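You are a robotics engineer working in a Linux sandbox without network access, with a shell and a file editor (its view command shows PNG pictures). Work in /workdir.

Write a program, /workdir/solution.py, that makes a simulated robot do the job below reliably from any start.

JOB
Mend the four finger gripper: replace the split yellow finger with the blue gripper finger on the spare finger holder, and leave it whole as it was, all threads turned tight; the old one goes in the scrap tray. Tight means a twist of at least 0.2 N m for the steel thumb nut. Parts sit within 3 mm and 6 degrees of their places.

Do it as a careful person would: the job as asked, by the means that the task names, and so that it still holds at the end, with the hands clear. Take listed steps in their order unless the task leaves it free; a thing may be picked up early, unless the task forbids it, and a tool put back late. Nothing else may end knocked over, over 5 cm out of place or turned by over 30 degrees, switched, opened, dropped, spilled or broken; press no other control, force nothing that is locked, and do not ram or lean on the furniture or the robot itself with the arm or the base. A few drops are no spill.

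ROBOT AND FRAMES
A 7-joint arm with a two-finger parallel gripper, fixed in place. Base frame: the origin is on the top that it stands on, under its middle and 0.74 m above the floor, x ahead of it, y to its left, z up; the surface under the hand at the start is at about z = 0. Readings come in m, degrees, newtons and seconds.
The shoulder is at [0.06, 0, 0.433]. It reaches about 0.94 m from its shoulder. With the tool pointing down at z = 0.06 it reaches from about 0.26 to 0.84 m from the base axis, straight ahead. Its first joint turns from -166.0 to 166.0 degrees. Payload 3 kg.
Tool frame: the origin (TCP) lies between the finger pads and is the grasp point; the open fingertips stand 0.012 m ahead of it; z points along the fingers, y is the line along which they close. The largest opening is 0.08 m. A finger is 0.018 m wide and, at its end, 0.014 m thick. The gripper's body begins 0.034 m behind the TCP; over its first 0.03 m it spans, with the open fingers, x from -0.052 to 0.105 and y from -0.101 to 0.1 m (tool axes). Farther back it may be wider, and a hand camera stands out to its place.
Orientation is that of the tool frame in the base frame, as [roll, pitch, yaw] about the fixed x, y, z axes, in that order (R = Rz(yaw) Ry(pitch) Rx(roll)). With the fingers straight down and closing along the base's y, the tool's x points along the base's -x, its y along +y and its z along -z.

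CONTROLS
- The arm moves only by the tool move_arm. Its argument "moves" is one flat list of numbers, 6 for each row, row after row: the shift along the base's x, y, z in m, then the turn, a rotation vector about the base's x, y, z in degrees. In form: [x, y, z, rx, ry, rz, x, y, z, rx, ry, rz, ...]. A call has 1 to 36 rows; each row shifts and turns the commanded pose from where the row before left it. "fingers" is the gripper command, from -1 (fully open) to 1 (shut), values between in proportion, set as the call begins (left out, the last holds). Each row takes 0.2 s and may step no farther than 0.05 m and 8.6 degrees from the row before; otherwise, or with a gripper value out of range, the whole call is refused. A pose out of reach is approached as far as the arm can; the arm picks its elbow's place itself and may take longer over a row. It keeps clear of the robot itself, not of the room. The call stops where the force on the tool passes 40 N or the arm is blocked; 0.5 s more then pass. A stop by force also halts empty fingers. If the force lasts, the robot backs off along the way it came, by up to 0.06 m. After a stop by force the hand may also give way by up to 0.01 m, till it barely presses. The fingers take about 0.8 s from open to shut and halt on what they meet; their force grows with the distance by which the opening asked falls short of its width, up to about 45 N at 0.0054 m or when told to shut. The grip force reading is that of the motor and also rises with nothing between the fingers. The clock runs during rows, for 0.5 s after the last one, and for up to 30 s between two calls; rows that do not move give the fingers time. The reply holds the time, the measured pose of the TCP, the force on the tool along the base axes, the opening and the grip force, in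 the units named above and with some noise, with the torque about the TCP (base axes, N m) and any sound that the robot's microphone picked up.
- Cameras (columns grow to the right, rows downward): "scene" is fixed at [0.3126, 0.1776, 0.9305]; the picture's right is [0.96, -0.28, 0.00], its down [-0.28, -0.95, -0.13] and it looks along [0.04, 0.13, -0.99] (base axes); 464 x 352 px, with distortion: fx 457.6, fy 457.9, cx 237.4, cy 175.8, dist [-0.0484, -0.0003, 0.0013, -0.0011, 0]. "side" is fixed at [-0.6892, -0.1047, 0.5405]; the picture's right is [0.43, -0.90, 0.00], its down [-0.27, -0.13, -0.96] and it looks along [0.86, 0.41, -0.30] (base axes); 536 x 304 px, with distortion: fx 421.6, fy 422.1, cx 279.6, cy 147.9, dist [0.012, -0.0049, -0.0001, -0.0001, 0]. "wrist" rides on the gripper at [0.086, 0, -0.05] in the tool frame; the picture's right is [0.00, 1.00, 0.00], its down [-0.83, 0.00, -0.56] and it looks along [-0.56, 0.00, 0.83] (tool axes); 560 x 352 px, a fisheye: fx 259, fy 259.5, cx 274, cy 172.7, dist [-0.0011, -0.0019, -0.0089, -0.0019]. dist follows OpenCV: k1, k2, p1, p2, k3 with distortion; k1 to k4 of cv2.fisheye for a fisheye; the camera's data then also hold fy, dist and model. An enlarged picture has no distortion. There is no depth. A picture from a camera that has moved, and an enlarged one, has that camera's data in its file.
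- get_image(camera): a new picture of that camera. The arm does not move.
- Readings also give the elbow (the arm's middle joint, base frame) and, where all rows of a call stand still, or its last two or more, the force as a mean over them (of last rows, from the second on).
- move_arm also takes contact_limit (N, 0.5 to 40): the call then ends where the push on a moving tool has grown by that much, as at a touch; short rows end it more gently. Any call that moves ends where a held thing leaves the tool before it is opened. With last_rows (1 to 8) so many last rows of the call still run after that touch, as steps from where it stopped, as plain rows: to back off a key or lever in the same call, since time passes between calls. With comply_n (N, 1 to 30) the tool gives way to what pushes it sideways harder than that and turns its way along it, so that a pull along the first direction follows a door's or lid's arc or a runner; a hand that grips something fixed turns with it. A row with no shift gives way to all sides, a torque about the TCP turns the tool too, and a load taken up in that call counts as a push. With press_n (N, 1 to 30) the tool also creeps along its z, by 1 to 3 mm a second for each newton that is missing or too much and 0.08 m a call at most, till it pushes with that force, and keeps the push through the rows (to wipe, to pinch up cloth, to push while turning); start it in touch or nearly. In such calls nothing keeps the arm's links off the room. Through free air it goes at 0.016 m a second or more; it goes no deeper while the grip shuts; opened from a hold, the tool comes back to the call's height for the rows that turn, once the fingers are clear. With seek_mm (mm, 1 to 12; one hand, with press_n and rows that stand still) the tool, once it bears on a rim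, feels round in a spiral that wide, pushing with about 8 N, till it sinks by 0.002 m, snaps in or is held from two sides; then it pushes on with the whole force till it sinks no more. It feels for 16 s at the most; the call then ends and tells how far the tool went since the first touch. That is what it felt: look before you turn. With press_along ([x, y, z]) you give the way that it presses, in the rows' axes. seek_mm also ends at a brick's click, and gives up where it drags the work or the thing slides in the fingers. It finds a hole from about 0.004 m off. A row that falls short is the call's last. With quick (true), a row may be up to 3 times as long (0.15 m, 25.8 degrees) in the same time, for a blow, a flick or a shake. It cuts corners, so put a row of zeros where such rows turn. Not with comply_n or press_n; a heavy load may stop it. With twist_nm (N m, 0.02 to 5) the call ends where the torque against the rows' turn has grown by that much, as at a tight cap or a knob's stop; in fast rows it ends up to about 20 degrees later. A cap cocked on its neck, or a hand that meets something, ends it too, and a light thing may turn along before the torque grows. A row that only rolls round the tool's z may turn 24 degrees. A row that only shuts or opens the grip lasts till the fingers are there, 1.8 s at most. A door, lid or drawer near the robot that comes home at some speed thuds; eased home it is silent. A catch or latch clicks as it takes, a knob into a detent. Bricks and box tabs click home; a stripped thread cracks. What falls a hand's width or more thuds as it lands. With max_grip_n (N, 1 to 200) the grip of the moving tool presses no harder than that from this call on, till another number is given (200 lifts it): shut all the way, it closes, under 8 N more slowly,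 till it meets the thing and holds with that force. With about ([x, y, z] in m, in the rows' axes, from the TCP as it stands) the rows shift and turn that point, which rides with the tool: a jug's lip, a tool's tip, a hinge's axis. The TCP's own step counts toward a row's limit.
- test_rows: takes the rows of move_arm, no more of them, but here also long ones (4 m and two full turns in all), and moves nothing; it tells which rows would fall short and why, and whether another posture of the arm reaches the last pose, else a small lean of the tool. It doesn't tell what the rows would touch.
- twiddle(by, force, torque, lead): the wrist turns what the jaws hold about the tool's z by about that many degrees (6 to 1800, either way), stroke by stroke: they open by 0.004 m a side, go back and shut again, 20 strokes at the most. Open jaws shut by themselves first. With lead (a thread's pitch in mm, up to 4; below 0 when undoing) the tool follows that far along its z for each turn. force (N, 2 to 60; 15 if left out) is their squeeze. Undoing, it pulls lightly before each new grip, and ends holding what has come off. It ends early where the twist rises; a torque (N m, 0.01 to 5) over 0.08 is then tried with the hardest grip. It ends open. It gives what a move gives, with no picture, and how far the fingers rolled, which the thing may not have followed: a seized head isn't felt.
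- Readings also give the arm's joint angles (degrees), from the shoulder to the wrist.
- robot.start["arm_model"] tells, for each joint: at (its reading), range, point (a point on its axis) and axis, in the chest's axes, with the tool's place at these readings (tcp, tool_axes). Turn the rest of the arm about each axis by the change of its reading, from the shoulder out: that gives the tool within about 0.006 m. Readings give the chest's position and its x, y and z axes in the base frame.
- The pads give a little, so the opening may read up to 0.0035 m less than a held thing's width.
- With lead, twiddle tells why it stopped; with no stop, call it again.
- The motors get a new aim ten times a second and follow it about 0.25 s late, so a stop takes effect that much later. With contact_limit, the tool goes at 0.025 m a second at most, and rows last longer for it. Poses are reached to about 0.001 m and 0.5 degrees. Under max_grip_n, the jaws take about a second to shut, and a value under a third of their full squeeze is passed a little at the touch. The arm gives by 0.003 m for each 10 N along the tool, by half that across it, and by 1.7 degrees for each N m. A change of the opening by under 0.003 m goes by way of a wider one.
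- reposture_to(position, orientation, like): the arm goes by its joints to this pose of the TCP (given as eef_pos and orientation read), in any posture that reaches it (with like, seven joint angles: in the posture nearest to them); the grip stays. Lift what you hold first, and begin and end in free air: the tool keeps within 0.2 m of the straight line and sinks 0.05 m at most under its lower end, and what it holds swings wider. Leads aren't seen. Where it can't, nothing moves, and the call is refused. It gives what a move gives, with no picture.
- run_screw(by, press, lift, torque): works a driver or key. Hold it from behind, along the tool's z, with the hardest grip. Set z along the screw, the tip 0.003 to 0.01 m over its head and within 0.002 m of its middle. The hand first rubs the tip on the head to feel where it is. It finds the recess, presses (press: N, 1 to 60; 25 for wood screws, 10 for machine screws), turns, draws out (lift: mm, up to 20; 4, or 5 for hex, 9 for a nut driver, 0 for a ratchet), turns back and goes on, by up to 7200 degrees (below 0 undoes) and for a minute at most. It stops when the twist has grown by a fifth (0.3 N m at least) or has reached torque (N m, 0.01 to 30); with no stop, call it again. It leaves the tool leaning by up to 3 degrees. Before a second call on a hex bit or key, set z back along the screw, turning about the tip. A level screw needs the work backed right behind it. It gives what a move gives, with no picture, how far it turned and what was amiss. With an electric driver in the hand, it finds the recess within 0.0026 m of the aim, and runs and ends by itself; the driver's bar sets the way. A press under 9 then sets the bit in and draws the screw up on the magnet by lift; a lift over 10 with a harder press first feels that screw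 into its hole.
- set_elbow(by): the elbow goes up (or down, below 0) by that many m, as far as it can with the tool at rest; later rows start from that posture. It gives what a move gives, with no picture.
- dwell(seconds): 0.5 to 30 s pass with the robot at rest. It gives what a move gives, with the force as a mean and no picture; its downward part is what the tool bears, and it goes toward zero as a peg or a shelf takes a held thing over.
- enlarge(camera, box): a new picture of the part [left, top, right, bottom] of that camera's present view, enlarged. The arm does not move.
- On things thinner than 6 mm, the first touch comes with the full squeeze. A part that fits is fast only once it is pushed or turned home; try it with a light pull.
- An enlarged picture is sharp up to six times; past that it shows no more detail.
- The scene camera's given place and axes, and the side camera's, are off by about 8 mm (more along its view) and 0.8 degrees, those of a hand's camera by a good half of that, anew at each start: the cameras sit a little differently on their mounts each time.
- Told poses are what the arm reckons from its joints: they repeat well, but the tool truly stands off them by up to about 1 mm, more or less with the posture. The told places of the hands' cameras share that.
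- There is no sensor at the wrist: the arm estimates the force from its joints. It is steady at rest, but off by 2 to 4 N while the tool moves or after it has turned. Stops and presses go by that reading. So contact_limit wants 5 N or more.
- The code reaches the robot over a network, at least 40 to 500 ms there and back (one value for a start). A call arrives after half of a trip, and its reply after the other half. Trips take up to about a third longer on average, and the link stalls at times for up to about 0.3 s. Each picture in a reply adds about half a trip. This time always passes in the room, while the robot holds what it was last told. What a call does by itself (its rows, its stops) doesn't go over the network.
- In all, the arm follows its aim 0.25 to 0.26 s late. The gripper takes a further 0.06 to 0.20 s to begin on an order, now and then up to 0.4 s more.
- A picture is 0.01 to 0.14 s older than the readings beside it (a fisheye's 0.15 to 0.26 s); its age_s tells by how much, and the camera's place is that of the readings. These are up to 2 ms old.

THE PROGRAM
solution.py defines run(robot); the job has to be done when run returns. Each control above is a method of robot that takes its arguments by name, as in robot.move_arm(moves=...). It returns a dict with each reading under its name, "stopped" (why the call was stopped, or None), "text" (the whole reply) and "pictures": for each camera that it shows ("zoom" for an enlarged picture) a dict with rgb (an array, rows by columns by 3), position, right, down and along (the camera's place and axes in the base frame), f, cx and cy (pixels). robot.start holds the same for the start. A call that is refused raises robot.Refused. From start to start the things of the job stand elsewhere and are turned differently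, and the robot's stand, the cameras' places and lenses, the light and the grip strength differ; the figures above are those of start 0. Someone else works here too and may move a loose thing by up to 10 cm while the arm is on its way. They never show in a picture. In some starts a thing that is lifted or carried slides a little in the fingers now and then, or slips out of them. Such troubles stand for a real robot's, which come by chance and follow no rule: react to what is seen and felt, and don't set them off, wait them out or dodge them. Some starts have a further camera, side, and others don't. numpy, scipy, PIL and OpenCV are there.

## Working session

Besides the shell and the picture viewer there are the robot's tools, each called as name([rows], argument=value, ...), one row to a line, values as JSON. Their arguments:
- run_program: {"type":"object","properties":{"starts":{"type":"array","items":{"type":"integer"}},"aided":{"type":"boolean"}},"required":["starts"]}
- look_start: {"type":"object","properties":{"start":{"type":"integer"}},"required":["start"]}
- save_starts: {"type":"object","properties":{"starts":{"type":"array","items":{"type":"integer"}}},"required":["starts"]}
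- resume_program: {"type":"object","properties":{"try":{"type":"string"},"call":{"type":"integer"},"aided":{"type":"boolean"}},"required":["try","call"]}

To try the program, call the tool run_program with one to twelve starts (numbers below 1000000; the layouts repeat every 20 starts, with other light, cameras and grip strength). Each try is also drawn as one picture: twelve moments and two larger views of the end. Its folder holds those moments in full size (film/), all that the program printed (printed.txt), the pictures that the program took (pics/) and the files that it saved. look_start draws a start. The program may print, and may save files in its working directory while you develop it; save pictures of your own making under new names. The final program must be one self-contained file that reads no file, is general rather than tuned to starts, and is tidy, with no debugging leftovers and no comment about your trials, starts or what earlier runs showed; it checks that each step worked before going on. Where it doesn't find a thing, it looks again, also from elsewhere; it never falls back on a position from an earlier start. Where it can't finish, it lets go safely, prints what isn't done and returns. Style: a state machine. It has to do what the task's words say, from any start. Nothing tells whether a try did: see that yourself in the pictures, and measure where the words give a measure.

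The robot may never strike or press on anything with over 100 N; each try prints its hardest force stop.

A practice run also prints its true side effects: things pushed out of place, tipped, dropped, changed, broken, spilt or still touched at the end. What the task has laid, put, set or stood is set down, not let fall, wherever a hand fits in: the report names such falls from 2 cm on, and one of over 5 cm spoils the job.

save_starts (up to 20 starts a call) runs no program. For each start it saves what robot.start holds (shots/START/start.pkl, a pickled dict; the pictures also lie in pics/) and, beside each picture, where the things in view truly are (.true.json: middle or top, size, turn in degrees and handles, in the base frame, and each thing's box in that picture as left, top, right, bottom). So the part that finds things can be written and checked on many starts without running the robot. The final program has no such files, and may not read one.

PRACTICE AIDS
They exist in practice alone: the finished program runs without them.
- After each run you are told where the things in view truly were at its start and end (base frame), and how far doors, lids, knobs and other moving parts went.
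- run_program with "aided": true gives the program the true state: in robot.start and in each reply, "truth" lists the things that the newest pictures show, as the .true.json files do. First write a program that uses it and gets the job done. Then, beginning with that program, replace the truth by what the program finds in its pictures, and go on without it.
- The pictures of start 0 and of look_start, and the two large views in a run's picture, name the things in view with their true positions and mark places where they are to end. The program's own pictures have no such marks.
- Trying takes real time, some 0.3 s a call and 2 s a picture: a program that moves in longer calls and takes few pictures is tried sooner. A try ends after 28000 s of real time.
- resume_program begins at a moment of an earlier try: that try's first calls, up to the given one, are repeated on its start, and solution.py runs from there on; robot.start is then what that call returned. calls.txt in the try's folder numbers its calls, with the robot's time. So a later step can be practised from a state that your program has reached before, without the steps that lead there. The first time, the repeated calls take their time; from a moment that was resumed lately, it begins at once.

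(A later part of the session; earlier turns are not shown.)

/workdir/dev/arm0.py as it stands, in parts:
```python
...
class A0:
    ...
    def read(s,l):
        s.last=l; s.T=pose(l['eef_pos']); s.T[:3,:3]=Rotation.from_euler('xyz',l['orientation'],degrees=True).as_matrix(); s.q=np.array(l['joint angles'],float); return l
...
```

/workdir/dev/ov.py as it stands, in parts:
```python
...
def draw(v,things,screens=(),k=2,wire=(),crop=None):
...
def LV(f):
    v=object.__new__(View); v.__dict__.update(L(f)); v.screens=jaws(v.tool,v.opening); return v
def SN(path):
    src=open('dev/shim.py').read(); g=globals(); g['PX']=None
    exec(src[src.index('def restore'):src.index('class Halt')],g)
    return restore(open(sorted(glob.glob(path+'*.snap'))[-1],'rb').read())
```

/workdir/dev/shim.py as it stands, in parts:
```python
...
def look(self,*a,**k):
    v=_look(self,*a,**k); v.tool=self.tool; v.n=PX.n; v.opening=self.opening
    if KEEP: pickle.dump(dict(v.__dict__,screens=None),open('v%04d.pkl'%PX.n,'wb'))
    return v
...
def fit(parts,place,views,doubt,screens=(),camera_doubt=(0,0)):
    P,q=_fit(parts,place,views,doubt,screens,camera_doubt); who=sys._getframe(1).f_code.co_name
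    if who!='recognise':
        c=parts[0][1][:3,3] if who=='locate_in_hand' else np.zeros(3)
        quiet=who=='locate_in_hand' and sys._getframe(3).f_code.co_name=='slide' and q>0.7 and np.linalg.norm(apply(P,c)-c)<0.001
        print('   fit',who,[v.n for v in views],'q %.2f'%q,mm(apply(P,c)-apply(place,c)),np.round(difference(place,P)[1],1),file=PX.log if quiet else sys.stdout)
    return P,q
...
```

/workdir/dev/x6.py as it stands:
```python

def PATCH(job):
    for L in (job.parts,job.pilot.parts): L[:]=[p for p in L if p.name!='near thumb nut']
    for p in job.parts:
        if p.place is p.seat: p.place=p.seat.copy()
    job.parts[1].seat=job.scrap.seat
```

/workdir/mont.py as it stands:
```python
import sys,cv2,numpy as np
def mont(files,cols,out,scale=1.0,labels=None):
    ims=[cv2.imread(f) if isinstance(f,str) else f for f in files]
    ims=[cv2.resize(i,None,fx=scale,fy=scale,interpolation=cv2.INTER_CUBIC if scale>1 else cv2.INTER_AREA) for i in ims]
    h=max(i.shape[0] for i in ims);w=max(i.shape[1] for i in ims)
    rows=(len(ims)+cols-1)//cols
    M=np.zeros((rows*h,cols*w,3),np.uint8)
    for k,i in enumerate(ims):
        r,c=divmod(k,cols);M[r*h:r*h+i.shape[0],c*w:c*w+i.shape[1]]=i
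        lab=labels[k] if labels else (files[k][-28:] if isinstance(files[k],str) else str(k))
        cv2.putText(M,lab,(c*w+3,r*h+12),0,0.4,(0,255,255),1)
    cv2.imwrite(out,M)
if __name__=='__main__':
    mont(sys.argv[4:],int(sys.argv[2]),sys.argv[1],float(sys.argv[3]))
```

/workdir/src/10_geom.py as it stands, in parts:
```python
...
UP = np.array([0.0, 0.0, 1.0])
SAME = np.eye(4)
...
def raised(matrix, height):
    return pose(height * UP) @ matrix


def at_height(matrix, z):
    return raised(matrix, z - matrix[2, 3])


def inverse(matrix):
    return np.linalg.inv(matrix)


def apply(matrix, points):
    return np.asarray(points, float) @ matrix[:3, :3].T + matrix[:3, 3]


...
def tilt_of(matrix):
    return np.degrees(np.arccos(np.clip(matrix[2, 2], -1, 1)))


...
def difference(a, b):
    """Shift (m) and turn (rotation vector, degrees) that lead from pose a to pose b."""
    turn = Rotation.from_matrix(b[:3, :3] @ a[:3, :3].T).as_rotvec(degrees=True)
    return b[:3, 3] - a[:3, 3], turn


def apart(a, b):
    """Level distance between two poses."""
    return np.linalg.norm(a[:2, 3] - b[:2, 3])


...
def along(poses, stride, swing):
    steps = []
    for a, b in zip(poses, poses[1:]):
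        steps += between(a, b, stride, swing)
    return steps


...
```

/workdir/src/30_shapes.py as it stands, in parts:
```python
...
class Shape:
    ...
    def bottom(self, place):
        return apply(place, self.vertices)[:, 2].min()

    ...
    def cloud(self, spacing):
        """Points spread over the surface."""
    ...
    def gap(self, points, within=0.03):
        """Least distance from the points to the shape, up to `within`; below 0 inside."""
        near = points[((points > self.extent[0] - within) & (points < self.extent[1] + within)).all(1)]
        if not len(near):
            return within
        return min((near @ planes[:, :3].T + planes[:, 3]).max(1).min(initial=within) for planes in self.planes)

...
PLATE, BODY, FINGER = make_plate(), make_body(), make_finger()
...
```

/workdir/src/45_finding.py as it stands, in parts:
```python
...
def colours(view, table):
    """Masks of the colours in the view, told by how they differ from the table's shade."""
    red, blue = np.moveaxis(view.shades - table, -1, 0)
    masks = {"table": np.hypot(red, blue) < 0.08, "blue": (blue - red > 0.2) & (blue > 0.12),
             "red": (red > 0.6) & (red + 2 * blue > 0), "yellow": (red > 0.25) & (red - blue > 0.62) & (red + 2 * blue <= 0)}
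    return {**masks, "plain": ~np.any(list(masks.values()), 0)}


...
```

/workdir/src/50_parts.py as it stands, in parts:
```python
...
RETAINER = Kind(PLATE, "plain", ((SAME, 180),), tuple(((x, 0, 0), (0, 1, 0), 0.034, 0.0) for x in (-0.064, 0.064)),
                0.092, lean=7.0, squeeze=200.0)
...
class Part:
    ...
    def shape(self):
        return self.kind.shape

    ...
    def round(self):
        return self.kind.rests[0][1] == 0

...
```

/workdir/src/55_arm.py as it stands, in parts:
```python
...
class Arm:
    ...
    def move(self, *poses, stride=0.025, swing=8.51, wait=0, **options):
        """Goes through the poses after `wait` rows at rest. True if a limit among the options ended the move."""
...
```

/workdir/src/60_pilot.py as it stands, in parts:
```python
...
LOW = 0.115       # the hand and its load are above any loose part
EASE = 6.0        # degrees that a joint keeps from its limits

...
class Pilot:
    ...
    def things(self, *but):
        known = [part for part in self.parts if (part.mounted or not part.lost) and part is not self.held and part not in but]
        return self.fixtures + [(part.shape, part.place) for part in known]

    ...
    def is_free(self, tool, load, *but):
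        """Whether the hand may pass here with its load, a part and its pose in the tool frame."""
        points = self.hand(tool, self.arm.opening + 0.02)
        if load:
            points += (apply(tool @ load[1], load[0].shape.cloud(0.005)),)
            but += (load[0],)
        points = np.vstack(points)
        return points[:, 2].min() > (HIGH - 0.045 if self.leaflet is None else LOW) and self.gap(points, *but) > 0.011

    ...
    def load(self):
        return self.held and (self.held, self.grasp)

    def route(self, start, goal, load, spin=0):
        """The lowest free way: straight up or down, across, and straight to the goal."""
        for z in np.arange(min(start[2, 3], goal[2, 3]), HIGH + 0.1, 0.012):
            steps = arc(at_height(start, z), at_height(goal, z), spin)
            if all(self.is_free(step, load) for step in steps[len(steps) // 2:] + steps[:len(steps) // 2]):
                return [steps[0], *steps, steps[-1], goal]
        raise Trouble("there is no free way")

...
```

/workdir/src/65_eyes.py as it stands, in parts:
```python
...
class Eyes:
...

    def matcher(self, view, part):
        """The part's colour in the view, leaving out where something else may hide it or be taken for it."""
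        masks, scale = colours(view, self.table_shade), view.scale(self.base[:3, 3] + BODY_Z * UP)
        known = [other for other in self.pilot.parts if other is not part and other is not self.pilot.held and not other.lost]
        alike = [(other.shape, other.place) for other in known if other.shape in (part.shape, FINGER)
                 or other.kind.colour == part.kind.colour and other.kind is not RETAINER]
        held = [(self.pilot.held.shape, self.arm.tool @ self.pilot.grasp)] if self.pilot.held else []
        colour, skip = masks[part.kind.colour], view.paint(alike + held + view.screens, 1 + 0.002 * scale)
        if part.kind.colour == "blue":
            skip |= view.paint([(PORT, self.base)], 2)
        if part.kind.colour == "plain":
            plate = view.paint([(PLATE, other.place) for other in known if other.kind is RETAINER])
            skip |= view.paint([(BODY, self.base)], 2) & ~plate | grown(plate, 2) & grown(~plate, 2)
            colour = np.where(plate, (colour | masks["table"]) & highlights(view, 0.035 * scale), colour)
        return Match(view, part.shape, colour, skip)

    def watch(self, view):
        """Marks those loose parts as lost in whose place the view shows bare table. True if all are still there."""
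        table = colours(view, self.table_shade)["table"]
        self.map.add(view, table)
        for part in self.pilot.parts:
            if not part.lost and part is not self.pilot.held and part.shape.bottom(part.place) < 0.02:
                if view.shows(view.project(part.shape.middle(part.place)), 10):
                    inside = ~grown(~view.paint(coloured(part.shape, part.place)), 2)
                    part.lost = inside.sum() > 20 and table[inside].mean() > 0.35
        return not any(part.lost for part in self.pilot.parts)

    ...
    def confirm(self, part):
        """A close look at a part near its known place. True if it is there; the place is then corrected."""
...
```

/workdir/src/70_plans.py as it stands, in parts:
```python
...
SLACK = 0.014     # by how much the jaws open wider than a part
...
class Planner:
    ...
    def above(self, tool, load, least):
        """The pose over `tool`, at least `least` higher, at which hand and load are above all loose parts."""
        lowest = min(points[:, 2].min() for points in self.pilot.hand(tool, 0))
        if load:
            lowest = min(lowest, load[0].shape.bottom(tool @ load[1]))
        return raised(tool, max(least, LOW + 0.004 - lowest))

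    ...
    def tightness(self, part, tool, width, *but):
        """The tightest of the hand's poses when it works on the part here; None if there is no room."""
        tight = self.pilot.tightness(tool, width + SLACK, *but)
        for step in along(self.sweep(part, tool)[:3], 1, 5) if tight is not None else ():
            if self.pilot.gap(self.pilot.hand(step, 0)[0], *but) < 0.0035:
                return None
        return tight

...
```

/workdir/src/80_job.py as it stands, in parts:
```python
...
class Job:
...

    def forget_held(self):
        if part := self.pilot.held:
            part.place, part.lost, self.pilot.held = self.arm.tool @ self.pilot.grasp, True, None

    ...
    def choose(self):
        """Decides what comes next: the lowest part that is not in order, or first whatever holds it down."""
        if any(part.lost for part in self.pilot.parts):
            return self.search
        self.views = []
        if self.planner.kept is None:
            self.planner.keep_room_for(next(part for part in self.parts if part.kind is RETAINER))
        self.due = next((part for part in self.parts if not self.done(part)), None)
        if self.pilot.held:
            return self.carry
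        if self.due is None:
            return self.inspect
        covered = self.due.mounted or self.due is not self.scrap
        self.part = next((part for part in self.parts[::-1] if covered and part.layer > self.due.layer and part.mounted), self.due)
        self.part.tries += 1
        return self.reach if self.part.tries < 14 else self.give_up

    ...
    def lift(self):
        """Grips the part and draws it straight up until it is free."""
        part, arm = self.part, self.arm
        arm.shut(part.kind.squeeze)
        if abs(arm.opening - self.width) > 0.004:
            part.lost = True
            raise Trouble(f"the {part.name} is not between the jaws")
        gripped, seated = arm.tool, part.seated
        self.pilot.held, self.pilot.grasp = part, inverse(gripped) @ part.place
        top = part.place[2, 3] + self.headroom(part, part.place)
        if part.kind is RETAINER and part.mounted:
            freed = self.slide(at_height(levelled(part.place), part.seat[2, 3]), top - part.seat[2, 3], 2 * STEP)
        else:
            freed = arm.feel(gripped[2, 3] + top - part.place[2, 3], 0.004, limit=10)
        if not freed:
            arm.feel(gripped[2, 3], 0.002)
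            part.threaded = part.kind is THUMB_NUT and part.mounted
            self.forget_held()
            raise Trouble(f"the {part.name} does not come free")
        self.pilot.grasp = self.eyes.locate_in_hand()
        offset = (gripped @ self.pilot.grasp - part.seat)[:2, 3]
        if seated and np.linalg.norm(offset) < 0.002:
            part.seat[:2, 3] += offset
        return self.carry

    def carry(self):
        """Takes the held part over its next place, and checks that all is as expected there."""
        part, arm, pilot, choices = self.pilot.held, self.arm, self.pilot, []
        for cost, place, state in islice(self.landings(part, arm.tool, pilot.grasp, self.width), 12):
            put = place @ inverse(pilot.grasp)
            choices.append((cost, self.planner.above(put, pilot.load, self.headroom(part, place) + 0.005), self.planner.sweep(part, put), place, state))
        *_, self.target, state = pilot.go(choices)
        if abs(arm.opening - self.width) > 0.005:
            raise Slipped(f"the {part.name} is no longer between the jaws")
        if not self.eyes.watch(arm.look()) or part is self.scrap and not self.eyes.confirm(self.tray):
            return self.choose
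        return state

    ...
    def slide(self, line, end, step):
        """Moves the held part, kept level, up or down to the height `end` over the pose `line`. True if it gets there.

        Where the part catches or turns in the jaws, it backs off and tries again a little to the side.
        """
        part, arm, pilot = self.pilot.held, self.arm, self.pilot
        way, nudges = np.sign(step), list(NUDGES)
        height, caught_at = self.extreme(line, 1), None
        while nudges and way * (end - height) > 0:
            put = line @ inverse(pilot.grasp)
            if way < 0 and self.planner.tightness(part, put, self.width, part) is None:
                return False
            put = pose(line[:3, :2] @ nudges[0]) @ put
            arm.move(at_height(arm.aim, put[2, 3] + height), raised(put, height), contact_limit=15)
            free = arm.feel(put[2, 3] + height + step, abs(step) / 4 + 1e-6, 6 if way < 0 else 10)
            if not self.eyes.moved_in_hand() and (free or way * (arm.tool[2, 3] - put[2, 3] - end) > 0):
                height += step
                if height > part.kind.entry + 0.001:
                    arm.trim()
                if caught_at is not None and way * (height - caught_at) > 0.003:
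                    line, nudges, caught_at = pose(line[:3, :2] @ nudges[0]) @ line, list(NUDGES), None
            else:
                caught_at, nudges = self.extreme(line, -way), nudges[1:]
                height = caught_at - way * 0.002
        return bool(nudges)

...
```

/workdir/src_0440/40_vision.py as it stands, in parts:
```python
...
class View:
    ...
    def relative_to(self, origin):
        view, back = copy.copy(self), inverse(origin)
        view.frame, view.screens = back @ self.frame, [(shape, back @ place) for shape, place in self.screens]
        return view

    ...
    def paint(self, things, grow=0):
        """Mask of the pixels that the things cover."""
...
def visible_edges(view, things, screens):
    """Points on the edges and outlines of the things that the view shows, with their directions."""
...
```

View /workdir/v/a.png

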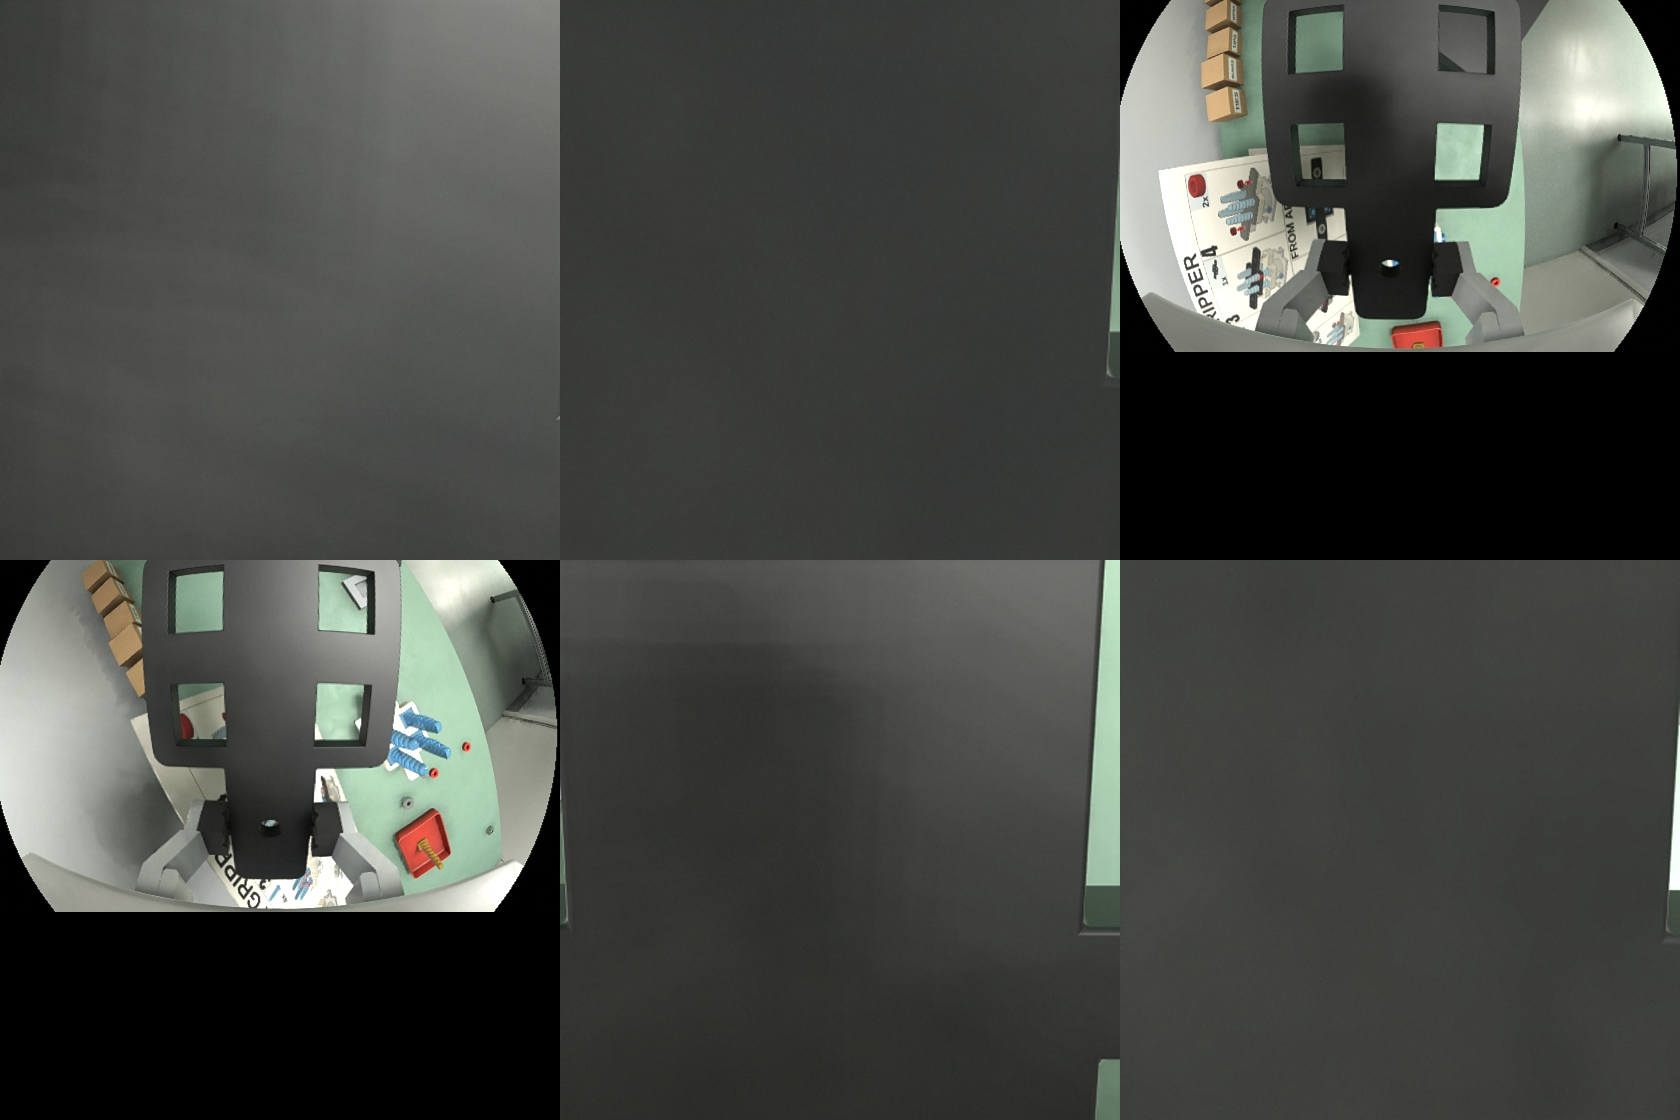

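```bash
cd /workdir && cat > t44.py <<'E'
exec(open('dev/ov.py').read())
job=SN('runs/035_start2/s0506_search'); p=job.pilot
T={n:LV(f'runs/035_start2/v{n:04d}.pkl').tool for n in (533,536,539,542)}
for a,b in ((533,536),(536,539),(539,542)):
    way=p.route(T[a],T[b],p.load); S=along([T[a],*way],0.005,2)
    g=[p.gap(apply(s@p.grasp,PLATE.cloud(0.005)),p.held) for s in S]; i=int(np.argmin(g)); print(a,b,len(along([T[a],*way,way[-1]],0.025,8.51)),way[0][2,3],g[i],S[i][:3,3],i,len(S))
E
python3 t44.py; grep -n -i -E "thud|sound" runs/035_start2/moves.txt | head; ls runs/035_start2/film
```

```text
533 536 31 0.2627000000000001 0.03 [0.4398 0.0867 0.3515] 0 123
536 539 24 0.19070000000000004 0.011182572378813233 [0.4849 0.3855 0.1907] 49 69
539 542 28 0.21580000000000005 0.03 [0.4905 0.3728 0.1726] 0 91
00_933s.png
01_983s.png
02_983s.png
03_1037s.png
04_1093s.png
05_1093s.png
06_1151s.png
07_1151s.png
08_1212s.png
09_1283s.png
10_1283s.png
11_1303s.png
```

```bash
cd /workdir && python3 -c "
import cv2,numpy as np
I=[cv2.imread('runs/035_start2/film/'+f) for f in ('09_1283s.png','10_1283s.png','11_1303s.png')]
print([i.shape for i in I]); cv2.imwrite('v/a.png',np.hstack(I))"; grep -E "^(534|537|540) " runs/035_start2/moves.txt | cut -c1-400
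```

```text
[(400, 640, 3), (400, 640, 3), (400, 640, 3)]
534 1282.5 move_arm 31 {} [0.4652, 0.4252, 0.1548] [179.9, -20.1, -167.3] F [-0.7, -1.2, -1.8] T [0.15, -0.07, 0.2] op 0.0337 40.8 j [47.6, 38.9, -4.1, 102.8, 15.6, 56.7, 20.6]  
537 1290.8 move_arm 24 {} [0.4906, 0.3728, 0.1678] [179.9, 0.1, -62.7] F [-0.7, 2.2, -1.1] T [0.35, -0.17, 0.07] op 0.0337 40.7 j [32.2, 28.9, 8.2, 122.4, -7.9, 29.3, -71.0]  
540 1299.9 move_arm 28 {} [0.5829, 0.2249, 0.3557] [179.9, -24.8, -156.1] F [0.1, -1.3, -2.8] T [0.31, -0.24, 0.07] op 0.0337 41.1 j [32.4, 23.3, -10.6, 95.5, 3.4, 86.3, -3.1]  
```

View /workdir/v/a.png

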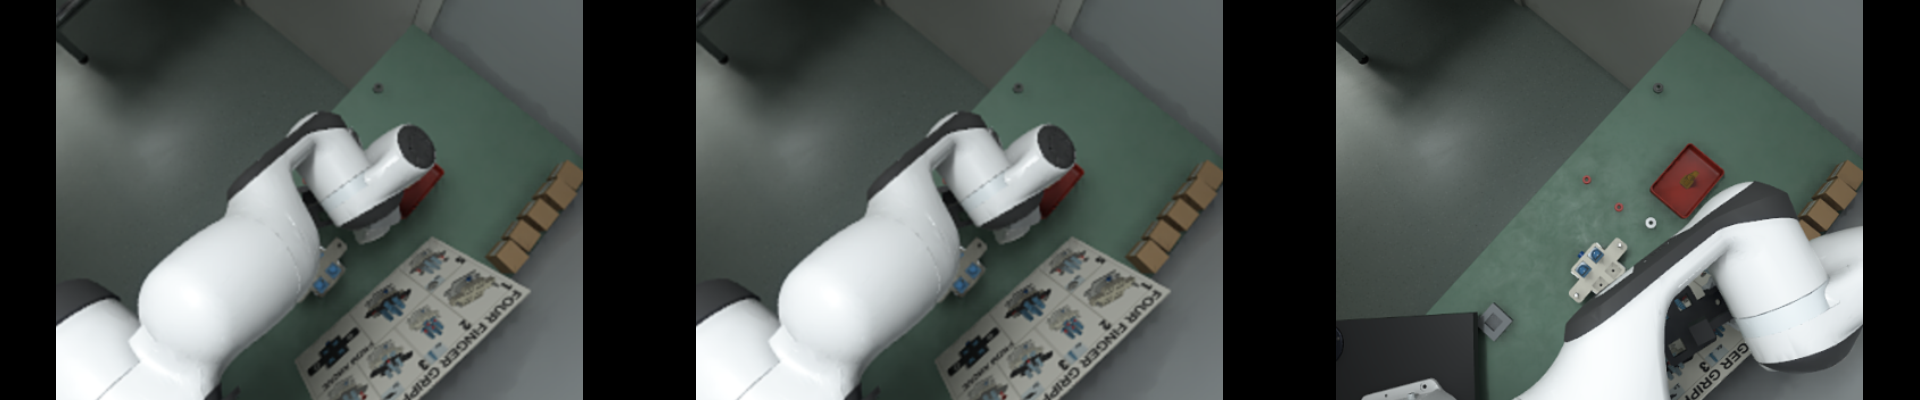

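```bash
cd /workdir && cat > t45.py <<'E'
exec(open('dev/ov.py').read())
job=SN('runs/035_start2/s0506_search'); p=job.pilot; G=G0=p.grasp
for n in (503,506,509,512,515,518,521,530,533,542):
    v=LV(f'runs/035_start2/v{n:04d}.pkl')
    S,q=fit([(PLATE,G)],SAME,[v.relative_to(v.tool)],(0.003,0.001,0.003,2,6,2)); G=S@G
    s,t=difference(G0,G); print(n,round(q,2),np.round(1000*s,1),t.round(1))
E
python3 t45.py; grep "fit locate" runs/035_start2/moves.txt | head -20
```

```text
503 0.91 [ 0. -0.  0.] [-0. -0. -0.]
506 0.9 [-0.7 -0.1  4.1] [ 0.2 -3.4 -0.1]
509 0.97 [-0.8 -0.1  4.1] [ 0.1 -3.4 -0.1]
512 0.95 [-0.7 -0.   4.2] [ 0.4 -3.5 -0. ]
515 0.98 [-0.6 -0.1  4.2] [ 0.  -3.5 -0.1]
518 0.97 [-0.8 -0.1  4.2] [ 0.2 -3.4 -0.1]
521 0.93 [-0.9 -0.1  4.3] [ 0.1 -3.5 -0.1]
530 0.92 [-2.4 -0.2 10.5] [ 0.3 -8.8 -0.1]
533 0.97 [-2.4 -0.2 10.5] [ 0.2 -8.8 -0.1]
542 0.96 [-2.4 -0.2 10.7] [ 0.1 -9.1 -0.1]
   fit locate_in_hand [369] q 0.91 [0.3 0.  0. ] [-0.  -0.1  0. ]
   fit locate_in_hand [373] q 0.88 [0.1 0.  0.1] [ 0.  -0.1 -0. ]
   fit locate_in_hand [377] q 0.92 [0.3 0.  0.1] [-0.  -0.3 -0. ]
   fit locate_in_hand [381] q 0.93 [ 0.3 -0.   0.1] [-0.1 -0.3 -0. ]
   fit locate_in_hand [385] q 0.92 [ 0.3 -0.   0.1] [-0.  -0.2 -0. ]
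   fit locate_in_hand [389] q 0.92 [0.3 0.  0.1] [ 0.  -0.3 -0. ]
   fit locate_in_hand [393] q 0.92 [0.3 0.  0.2] [ 0.  -0.3 -0. ]
   fit locate_in_hand [397] q 0.95 [ 0.4 -0.   0.2] [ 0.  -0.3 -0. ]
   fit locate_in_hand [401] q 0.94 [ 0.4 -0.   0.2] [ 0.  -0.3 -0. ]
   fit locate_in_hand [405] q 0.92 [ 0.3 -0.   0.2] [ 0.  -0.4 -0.1]
   fit locate_in_hand [409] q 0.91 [ 0.3 -0.1  0.3] [ 0.  -0.4 -0.1]
   fit locate_in_hand [471] q 0.95 [ 0.   0.2 -0.2] [-0.1  0.2 -0. ]
   fit locate_in_hand [475] q 0.93 [-0.1  0.4  0.1] [-0.3  0.1 -0.2]
   fit locate_in_hand [479] q 0.88 [ 0.1  0.3 -0. ] [-0.2  0.2 -0.2]
   fit locate_in_hand [484] q 0.82 [ 0.3  0.3 -0.1] [-0.3  0.2 -0.2]
```

```bash
cd /workdir && python3 - <<'E'
def sub(f,a,b):
    s=open(f).read(); assert s.count(a)==1,(f,a,s.count(a)); open(f,'w').write(s.replace(a,b))
def cut(f,a,b,new):
    s=open(f).read(); i=s.index(a); j=s.index(b,i) if b else len(s); open(f,'w').write(s[:i]+new+s[j:])
f='src/45_finding.py'
sub(f,'''    masks = {"table": np.hypot(red, blue) < 0.08, "blue"''','''    green, light = np.hypot(red, blue) < 0.08, view.rgb[..., 1]
    masks = {"table": green & (light > 0.35 * np.percentile(np.r_[light[green], 0], 85)), "blue"''')
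f='src/60_pilot.py'
sub(f,'''EASE = 6.0 ''','''DROOP = 0.25      # slope by which a held part may sag in the jaws
EASE = 6.0 ''')
sub(f,'''            points += (apply(tool @ load[1], load[0].shape.cloud(0.005)),)
''','''            cloud = apply(tool @ load[1], load[0].shape.cloud(0.005))
            points += (cloud - DROOP * np.linalg.norm(cloud[:, :2] - tool[:2, 3], axis=1, keepdims=True) * UP,)
''')
f='src/65_eyes.py'
sub(f,'''        table = colours(view, self.table_shade)["table"]
        self.map.add''','''        table = colours(view, self.table_shade)["table"] & ~view.paint(self.riders(view), 3)
        self.map.add''')
sub(f,'''        held = [(self.pilot.held.shape, self.arm.tool @ self.pilot.grasp)] if self.pilot.held else []
        colour, skip = masks[part.kind.colour], view.paint(alike + held + view.screens, 1 + 0.002 * scale)''','''        colour, skip = masks[part.kind.colour], view.paint(alike + self.riders(view), 1 + 0.002 * scale)''')
sub(f,'''    def matcher(self''','''    def riders(self, view):
        """The jaws and what they hold."""
        return view.screens + ([(self.pilot.held.shape, self.arm.tool @ self.pilot.grasp)] if self.pilot.held else [])

    def matcher(self''')
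f='src/70_plans.py'
sub(f,'''            lowest = min(lowest, load[0].shape.bottom(tool @ load[1]))
''','''            sag = DROOP * apart(tool, tool @ load[1]) * 1.5
            least, lowest = least + sag, min(lowest, load[0].shape.bottom(tool @ load[1]) - sag)
''')
sub(f,'''        tight = self.pilot.tightness(tool, width + SLACK, *but)
''','''        if part is self.pilot.held:
            tool = raised(tool, 0.003)      # if it has slid in the jaws, they may touch down just before it does
        tight = self.pilot.tightness(tool, width + SLACK, *but)
''')
f='src/80_job.py'
sub(f,'''        if any(part.lost for part in self.pilot.parts):
            return self.search''','''        if any(part.lost for part in self.pilot.parts) and not self.blinded():
            return self.search''')
sub(f,'''    def forget_held(self)''','''    def blinded(self):
        """The plate, when it is held, covers the camera's view."""
        return self.pilot.held is not None and self.pilot.held.kind is RETAINER

    def forget_held(self)''')
sub(f,'''        if not self.eyes.watch(arm.look()) or part is self.scrap and not self.eyes.confirm(self.tray):
            return self.choose
        return state''','''        if state == self.set_down and not self.blinded():
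            if not self.eyes.watch(arm.look()) or part is self.scrap and not self.eyes.confirm(self.tray):
                return self.choose
        return state''')
sub(f,'''        offset = (gripped @ self.pilot.grasp - part.seat)[:2, 3]
''','''        offset = (apply(gripped @ self.pilot.grasp @ inverse(part.seat), gripped[:3, 3]) - gripped[:3, 3])[:2]
''')
sub(f,'''            arm.move(at_height(arm.aim, put[2, 3] + height), raised(put, height), contact_limit=15)
''','''            shift, turn = difference(arm.aim, raised(put, height))
            if np.linalg.norm(shift) > 0.0003 or np.linalg.norm(turn) > 0.15:
                arm.move(at_height(arm.aim, put[2, 3] + height), raised(put, height), contact_limit=15)
''')
E
python3 build.py snap=runs/026_start2/s0356_choose extra=dev/x6.py "code=HALT=lambda job,name: job.setbacks>1 or (job.part and job.part.tries>3)"
```

```text
runs/026_start2/s0356_choose.snap 356 choose
```

resume_program(try="026_start2", call=356)

```text
start 2: the program ran to its end; ended at 1197 s after 148 calls; force stops 0; side effects: mend finger1 is still touched; picture: runs/036_start2/film.png
truly, at the start (base frame, m): blue gripper finger middle [0.403, 0.318, 0.115], turned 135.0 degrees; blue gripper finger middle [0.193, 0.271, 0.049], turned -39.0 degrees; blue gripper finger middle [0.438, 0.283, 0.115], turned -45.0 degrees; blue gripper finger middle [0.41, 0.255, 0.115], turned -45.0 degrees; retainer plate middle [0.407, 0.286, 0.076], turned -135.0 degrees; red spacer middle [0.455, 0.334, 0.085], turned -135.0 degrees; red spacer middle [0.359, 0.238, 0.085], turned -135.0 degrees; steel thumb nut middle [0.455, 0.334, 0.097], turned -135.0 degrees; steel thumb nut middle [0.359, 0.238, 0.097], turned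 -135.0 degrees; split yellow finger middle [0.375, 0.29, 0.115], turned 135.0 degrees; mend scrap top [0.626, 0.477, 0.004], turned -135.0 degrees; spare finger holder middle [0.166, 0.187, 0.007], turned -135.0 degrees
truly, at the end (base frame, m): blue gripper finger middle [0.403, 0.319, 0.115], turned 135.0 degrees; blue gripper finger middle [0.373, 0.291, 0.121], turned 134.0 degrees; blue gripper finger middle [0.438, 0.283, 0.115], turned -45.0 degrees; blue gripper finger middle [0.41, 0.255, 0.115], turned -45.0 degrees; retainer plate middle [0.308, 0.385, 0.004], turned -135.0 degrees; red spacer middle [0.463, 0.428, 0.005], turned -135.0 degrees; red spacer middle [0.392, 0.498, 0.005], turned -136.0 degrees; steel thumb nut middle [0.534, 0.386, 0.008], turned -74.0 degrees; steel thumb nut middle [0.582, 0.718, 0.008], turned 66.0 degrees; split yellow finger middle [0.626, 0.477, 0.053], turned 135.0 degrees; mend scrap top [0.626, 0.477, 0.004], turned -135.0 degrees; gripper leaflet middle [0.566, 0.142, 0.133], turned -143.0 degrees; spare finger holder middle [0.166, 0.187, 0.007], turned -135.0 degrees; scrap tray middle [0.626, 0.477, 0.015], turned -135.0 degrees
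0
   fit locate_in_hand [404] q 0.91 [ 0. -0. -0.] [-0.1 -0.  -0.1]
   touch 408 at [353.7 430.8  14.1] for 7.7 set_down
[408 t1019 cpu3] release retainer plate 
   fit confirm [413] q 0.81 [0.6 0.6 0. ] [ 0.  -0.   0.1]
[413 t1027 cpu4] reach split yellow finger 
   fit confirm [418] q 0.86 [-0.6  0.5  1.5] [ 0.4 -0.3  0.2]
[420 t1042 cpu4] lift split yellow finger 
   fit locate_in_hand [425] q 0.79 [ 0.7 -1.3 -1.2] [ 0.9 -0.5  0.1]
[425 t1050 cpu5] carry split yellow finger 
   fit confirm [429] q 0.91 [-0.1 -0.2  0. ] [ 0. -0. -0.]
[429 t1059 cpu5] set_down split yellow finger -> [626.  477.8   4. ] yaw 135.4 tilt 0.0
   fit locate_in_hand [430] q 0.93 [ 0.2 -0.4 -0.7] [ 0.4 -0.4  0.1]
   touch 434 at [628.9 478.7  83.3] for 75.9 set_down
[434 t1072 cpu5] release split yellow finger 
   fit confirm [439] q 0.79 [ 0.8 -0.3  0. ] [0.  0.  0.1]
[439 t1079 cpu5] reach spare blue finger 
   fit confirm [444] q 0.78 [0.3 0.4 0. ] [ 0.  -0.   0.4]
[446 t1099 cpu6] lift spare blue finger 
   fit locate_in_hand [451] q 0.86 [ 1.1  2.1 -0.5] [-1.2  0.2 -0.7]
[451 t1107 cpu7] carry spare blue finger 
[453 t1118 cpu7] insert spare blue finger -> [374.1 289.6  65.9] yaw 135.2 tilt 0.0
   fit locate_in_hand [455] q 0.78 [ 0.2  0.5 -0.2] [-0.4  0.1 -0.3]
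   fit locate_in_hand [463] q 0.00 [0. 0. 0.] [0. 0. 0.]
   fit locate_in_hand [463] q 0.00 [0. 0. 0.] [0. 0. 0.]
insert: the spare blue finger does not sit in the jaws as it should
[463 t1131 cpu7] recover spare blue finger 
[464 t1136 cpu7] carry spare blue finger 
[465 t1139 cpu7] insert spare blue finger -> [374.1 289.6  65.9] yaw 135.2 tilt 0.0
   fit locate_in_hand [467] q 0.84 [-0.2  0.5  0.1] [-0.4 -0.4  0.3]
   fit locate_in_hand [475] q 0.00 [0.  0.1 0.1] [-0.1  0.3 -0.3]
   touch 478 at [375.4 289.7 151.1] for 149.7 slide
   fit locate_in_hand [480] q 0.83 [2.7 1.2 0.5] [-0.7  1.8 -0.3]
   touch 483 at [376.1 290.3 151. ] for 148.3 slide
   fit locate_in_hand [485] q 0.83 [-2.1 -0.5 -0.2] [ 0.2 -1.3 -0. ]
   touch 487 at [375.1 291.8 152.4] for 148.1 slide
   touch 492 at [376.9 289.3 151. ] for 149.5 slide
   touch 497 at [376.2 289.7 151. ] for 148.0 slide
   fit locate_in_hand [499] q 0.85 [-1.2  0.1 -0.1] [-0.1 -0.8  0.2]
   touch 502 at [375.1 290.9 151.5] for 148.0 slide
   fit locate_in_hand [504] q 0.00 [0. 0. 0.] [0. 0. 0.]
   fit locate_in_hand [504] q 0.00 [0. 0. 0.] [0. 0. 0.]
insert: the spare blue finger does not sit in the jaws as it should
[504 t1196 cpu8] recover spare blue finger 
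halted
```

```bash
cd /workdir && cat > t46.py <<'E'
exec(open('dev/ov.py').read())
d='runs/036_start2'; job=SN(d+'/s0465_insert'); p=job.pilot; G=p.grasp; ims=[]
for n in (467,475,480,490,499,504):
    try: v=LV(f'{d}/v{n:04d}.pkl')
    except: print('no',n); continue
    S,q=fit([(FINGER,G)],SAME,[v.relative_to(v.tool)],(0.002,0.001,0.002,1.5,4,2)); P=v.tool@S@G
    print(n,round(q,2),P[:3,3],tilt_of(P),v.eye,len(visible_edges(v,[(FINGER,P)],p.things())[0]),len(visible_edges(v,[(FINGER,P)],[])[0]))
    ims.append(cv2.resize(draw(v,[(FINGER,P),(BODY,job.eyes.base)],[],k=2),(640,640)))
while len(ims)%3: ims.append(ims[0]*0)
cv2.imwrite('v/a.png',np.vstack([np.hstack(ims[i:i+3]) for i in range(0,len(ims),3)]))
E
ls runs/036_start2/v04[6-9]* runs/036_start2/v05*| xargs -n1 basename | tr '\n' ' '; python3 t46.py
```

```text
v0463.pkl v0467.pkl v0471.pkl v0475.pkl v0480.pkl v0485.pkl v0489.pkl v0494.pkl v0499.pkl v0504.pkl 467 0.82 [0.3751 0.2897 0.1198] 0.29435093457982964 [0.4313 0.3391 0.2686] 87 87
475 0.52 [0.3751 0.2892 0.075 ] 1.0087694469218462 [0.429  0.3391 0.2234] 16 88
480 0.49 [0.3783 0.2923 0.0727] 1.7988748113728765 [0.4335 0.3421 0.2188] 30 77
no 490
499 0.52 [0.3778 0.292  0.0719] 1.1896411566670175 [0.4356 0.342  0.2175] 32 83
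504 0.46 [0.3761 0.2905 0.0741] 2.0802698585305444 [0.433  0.3433 0.2191] 9 82
```

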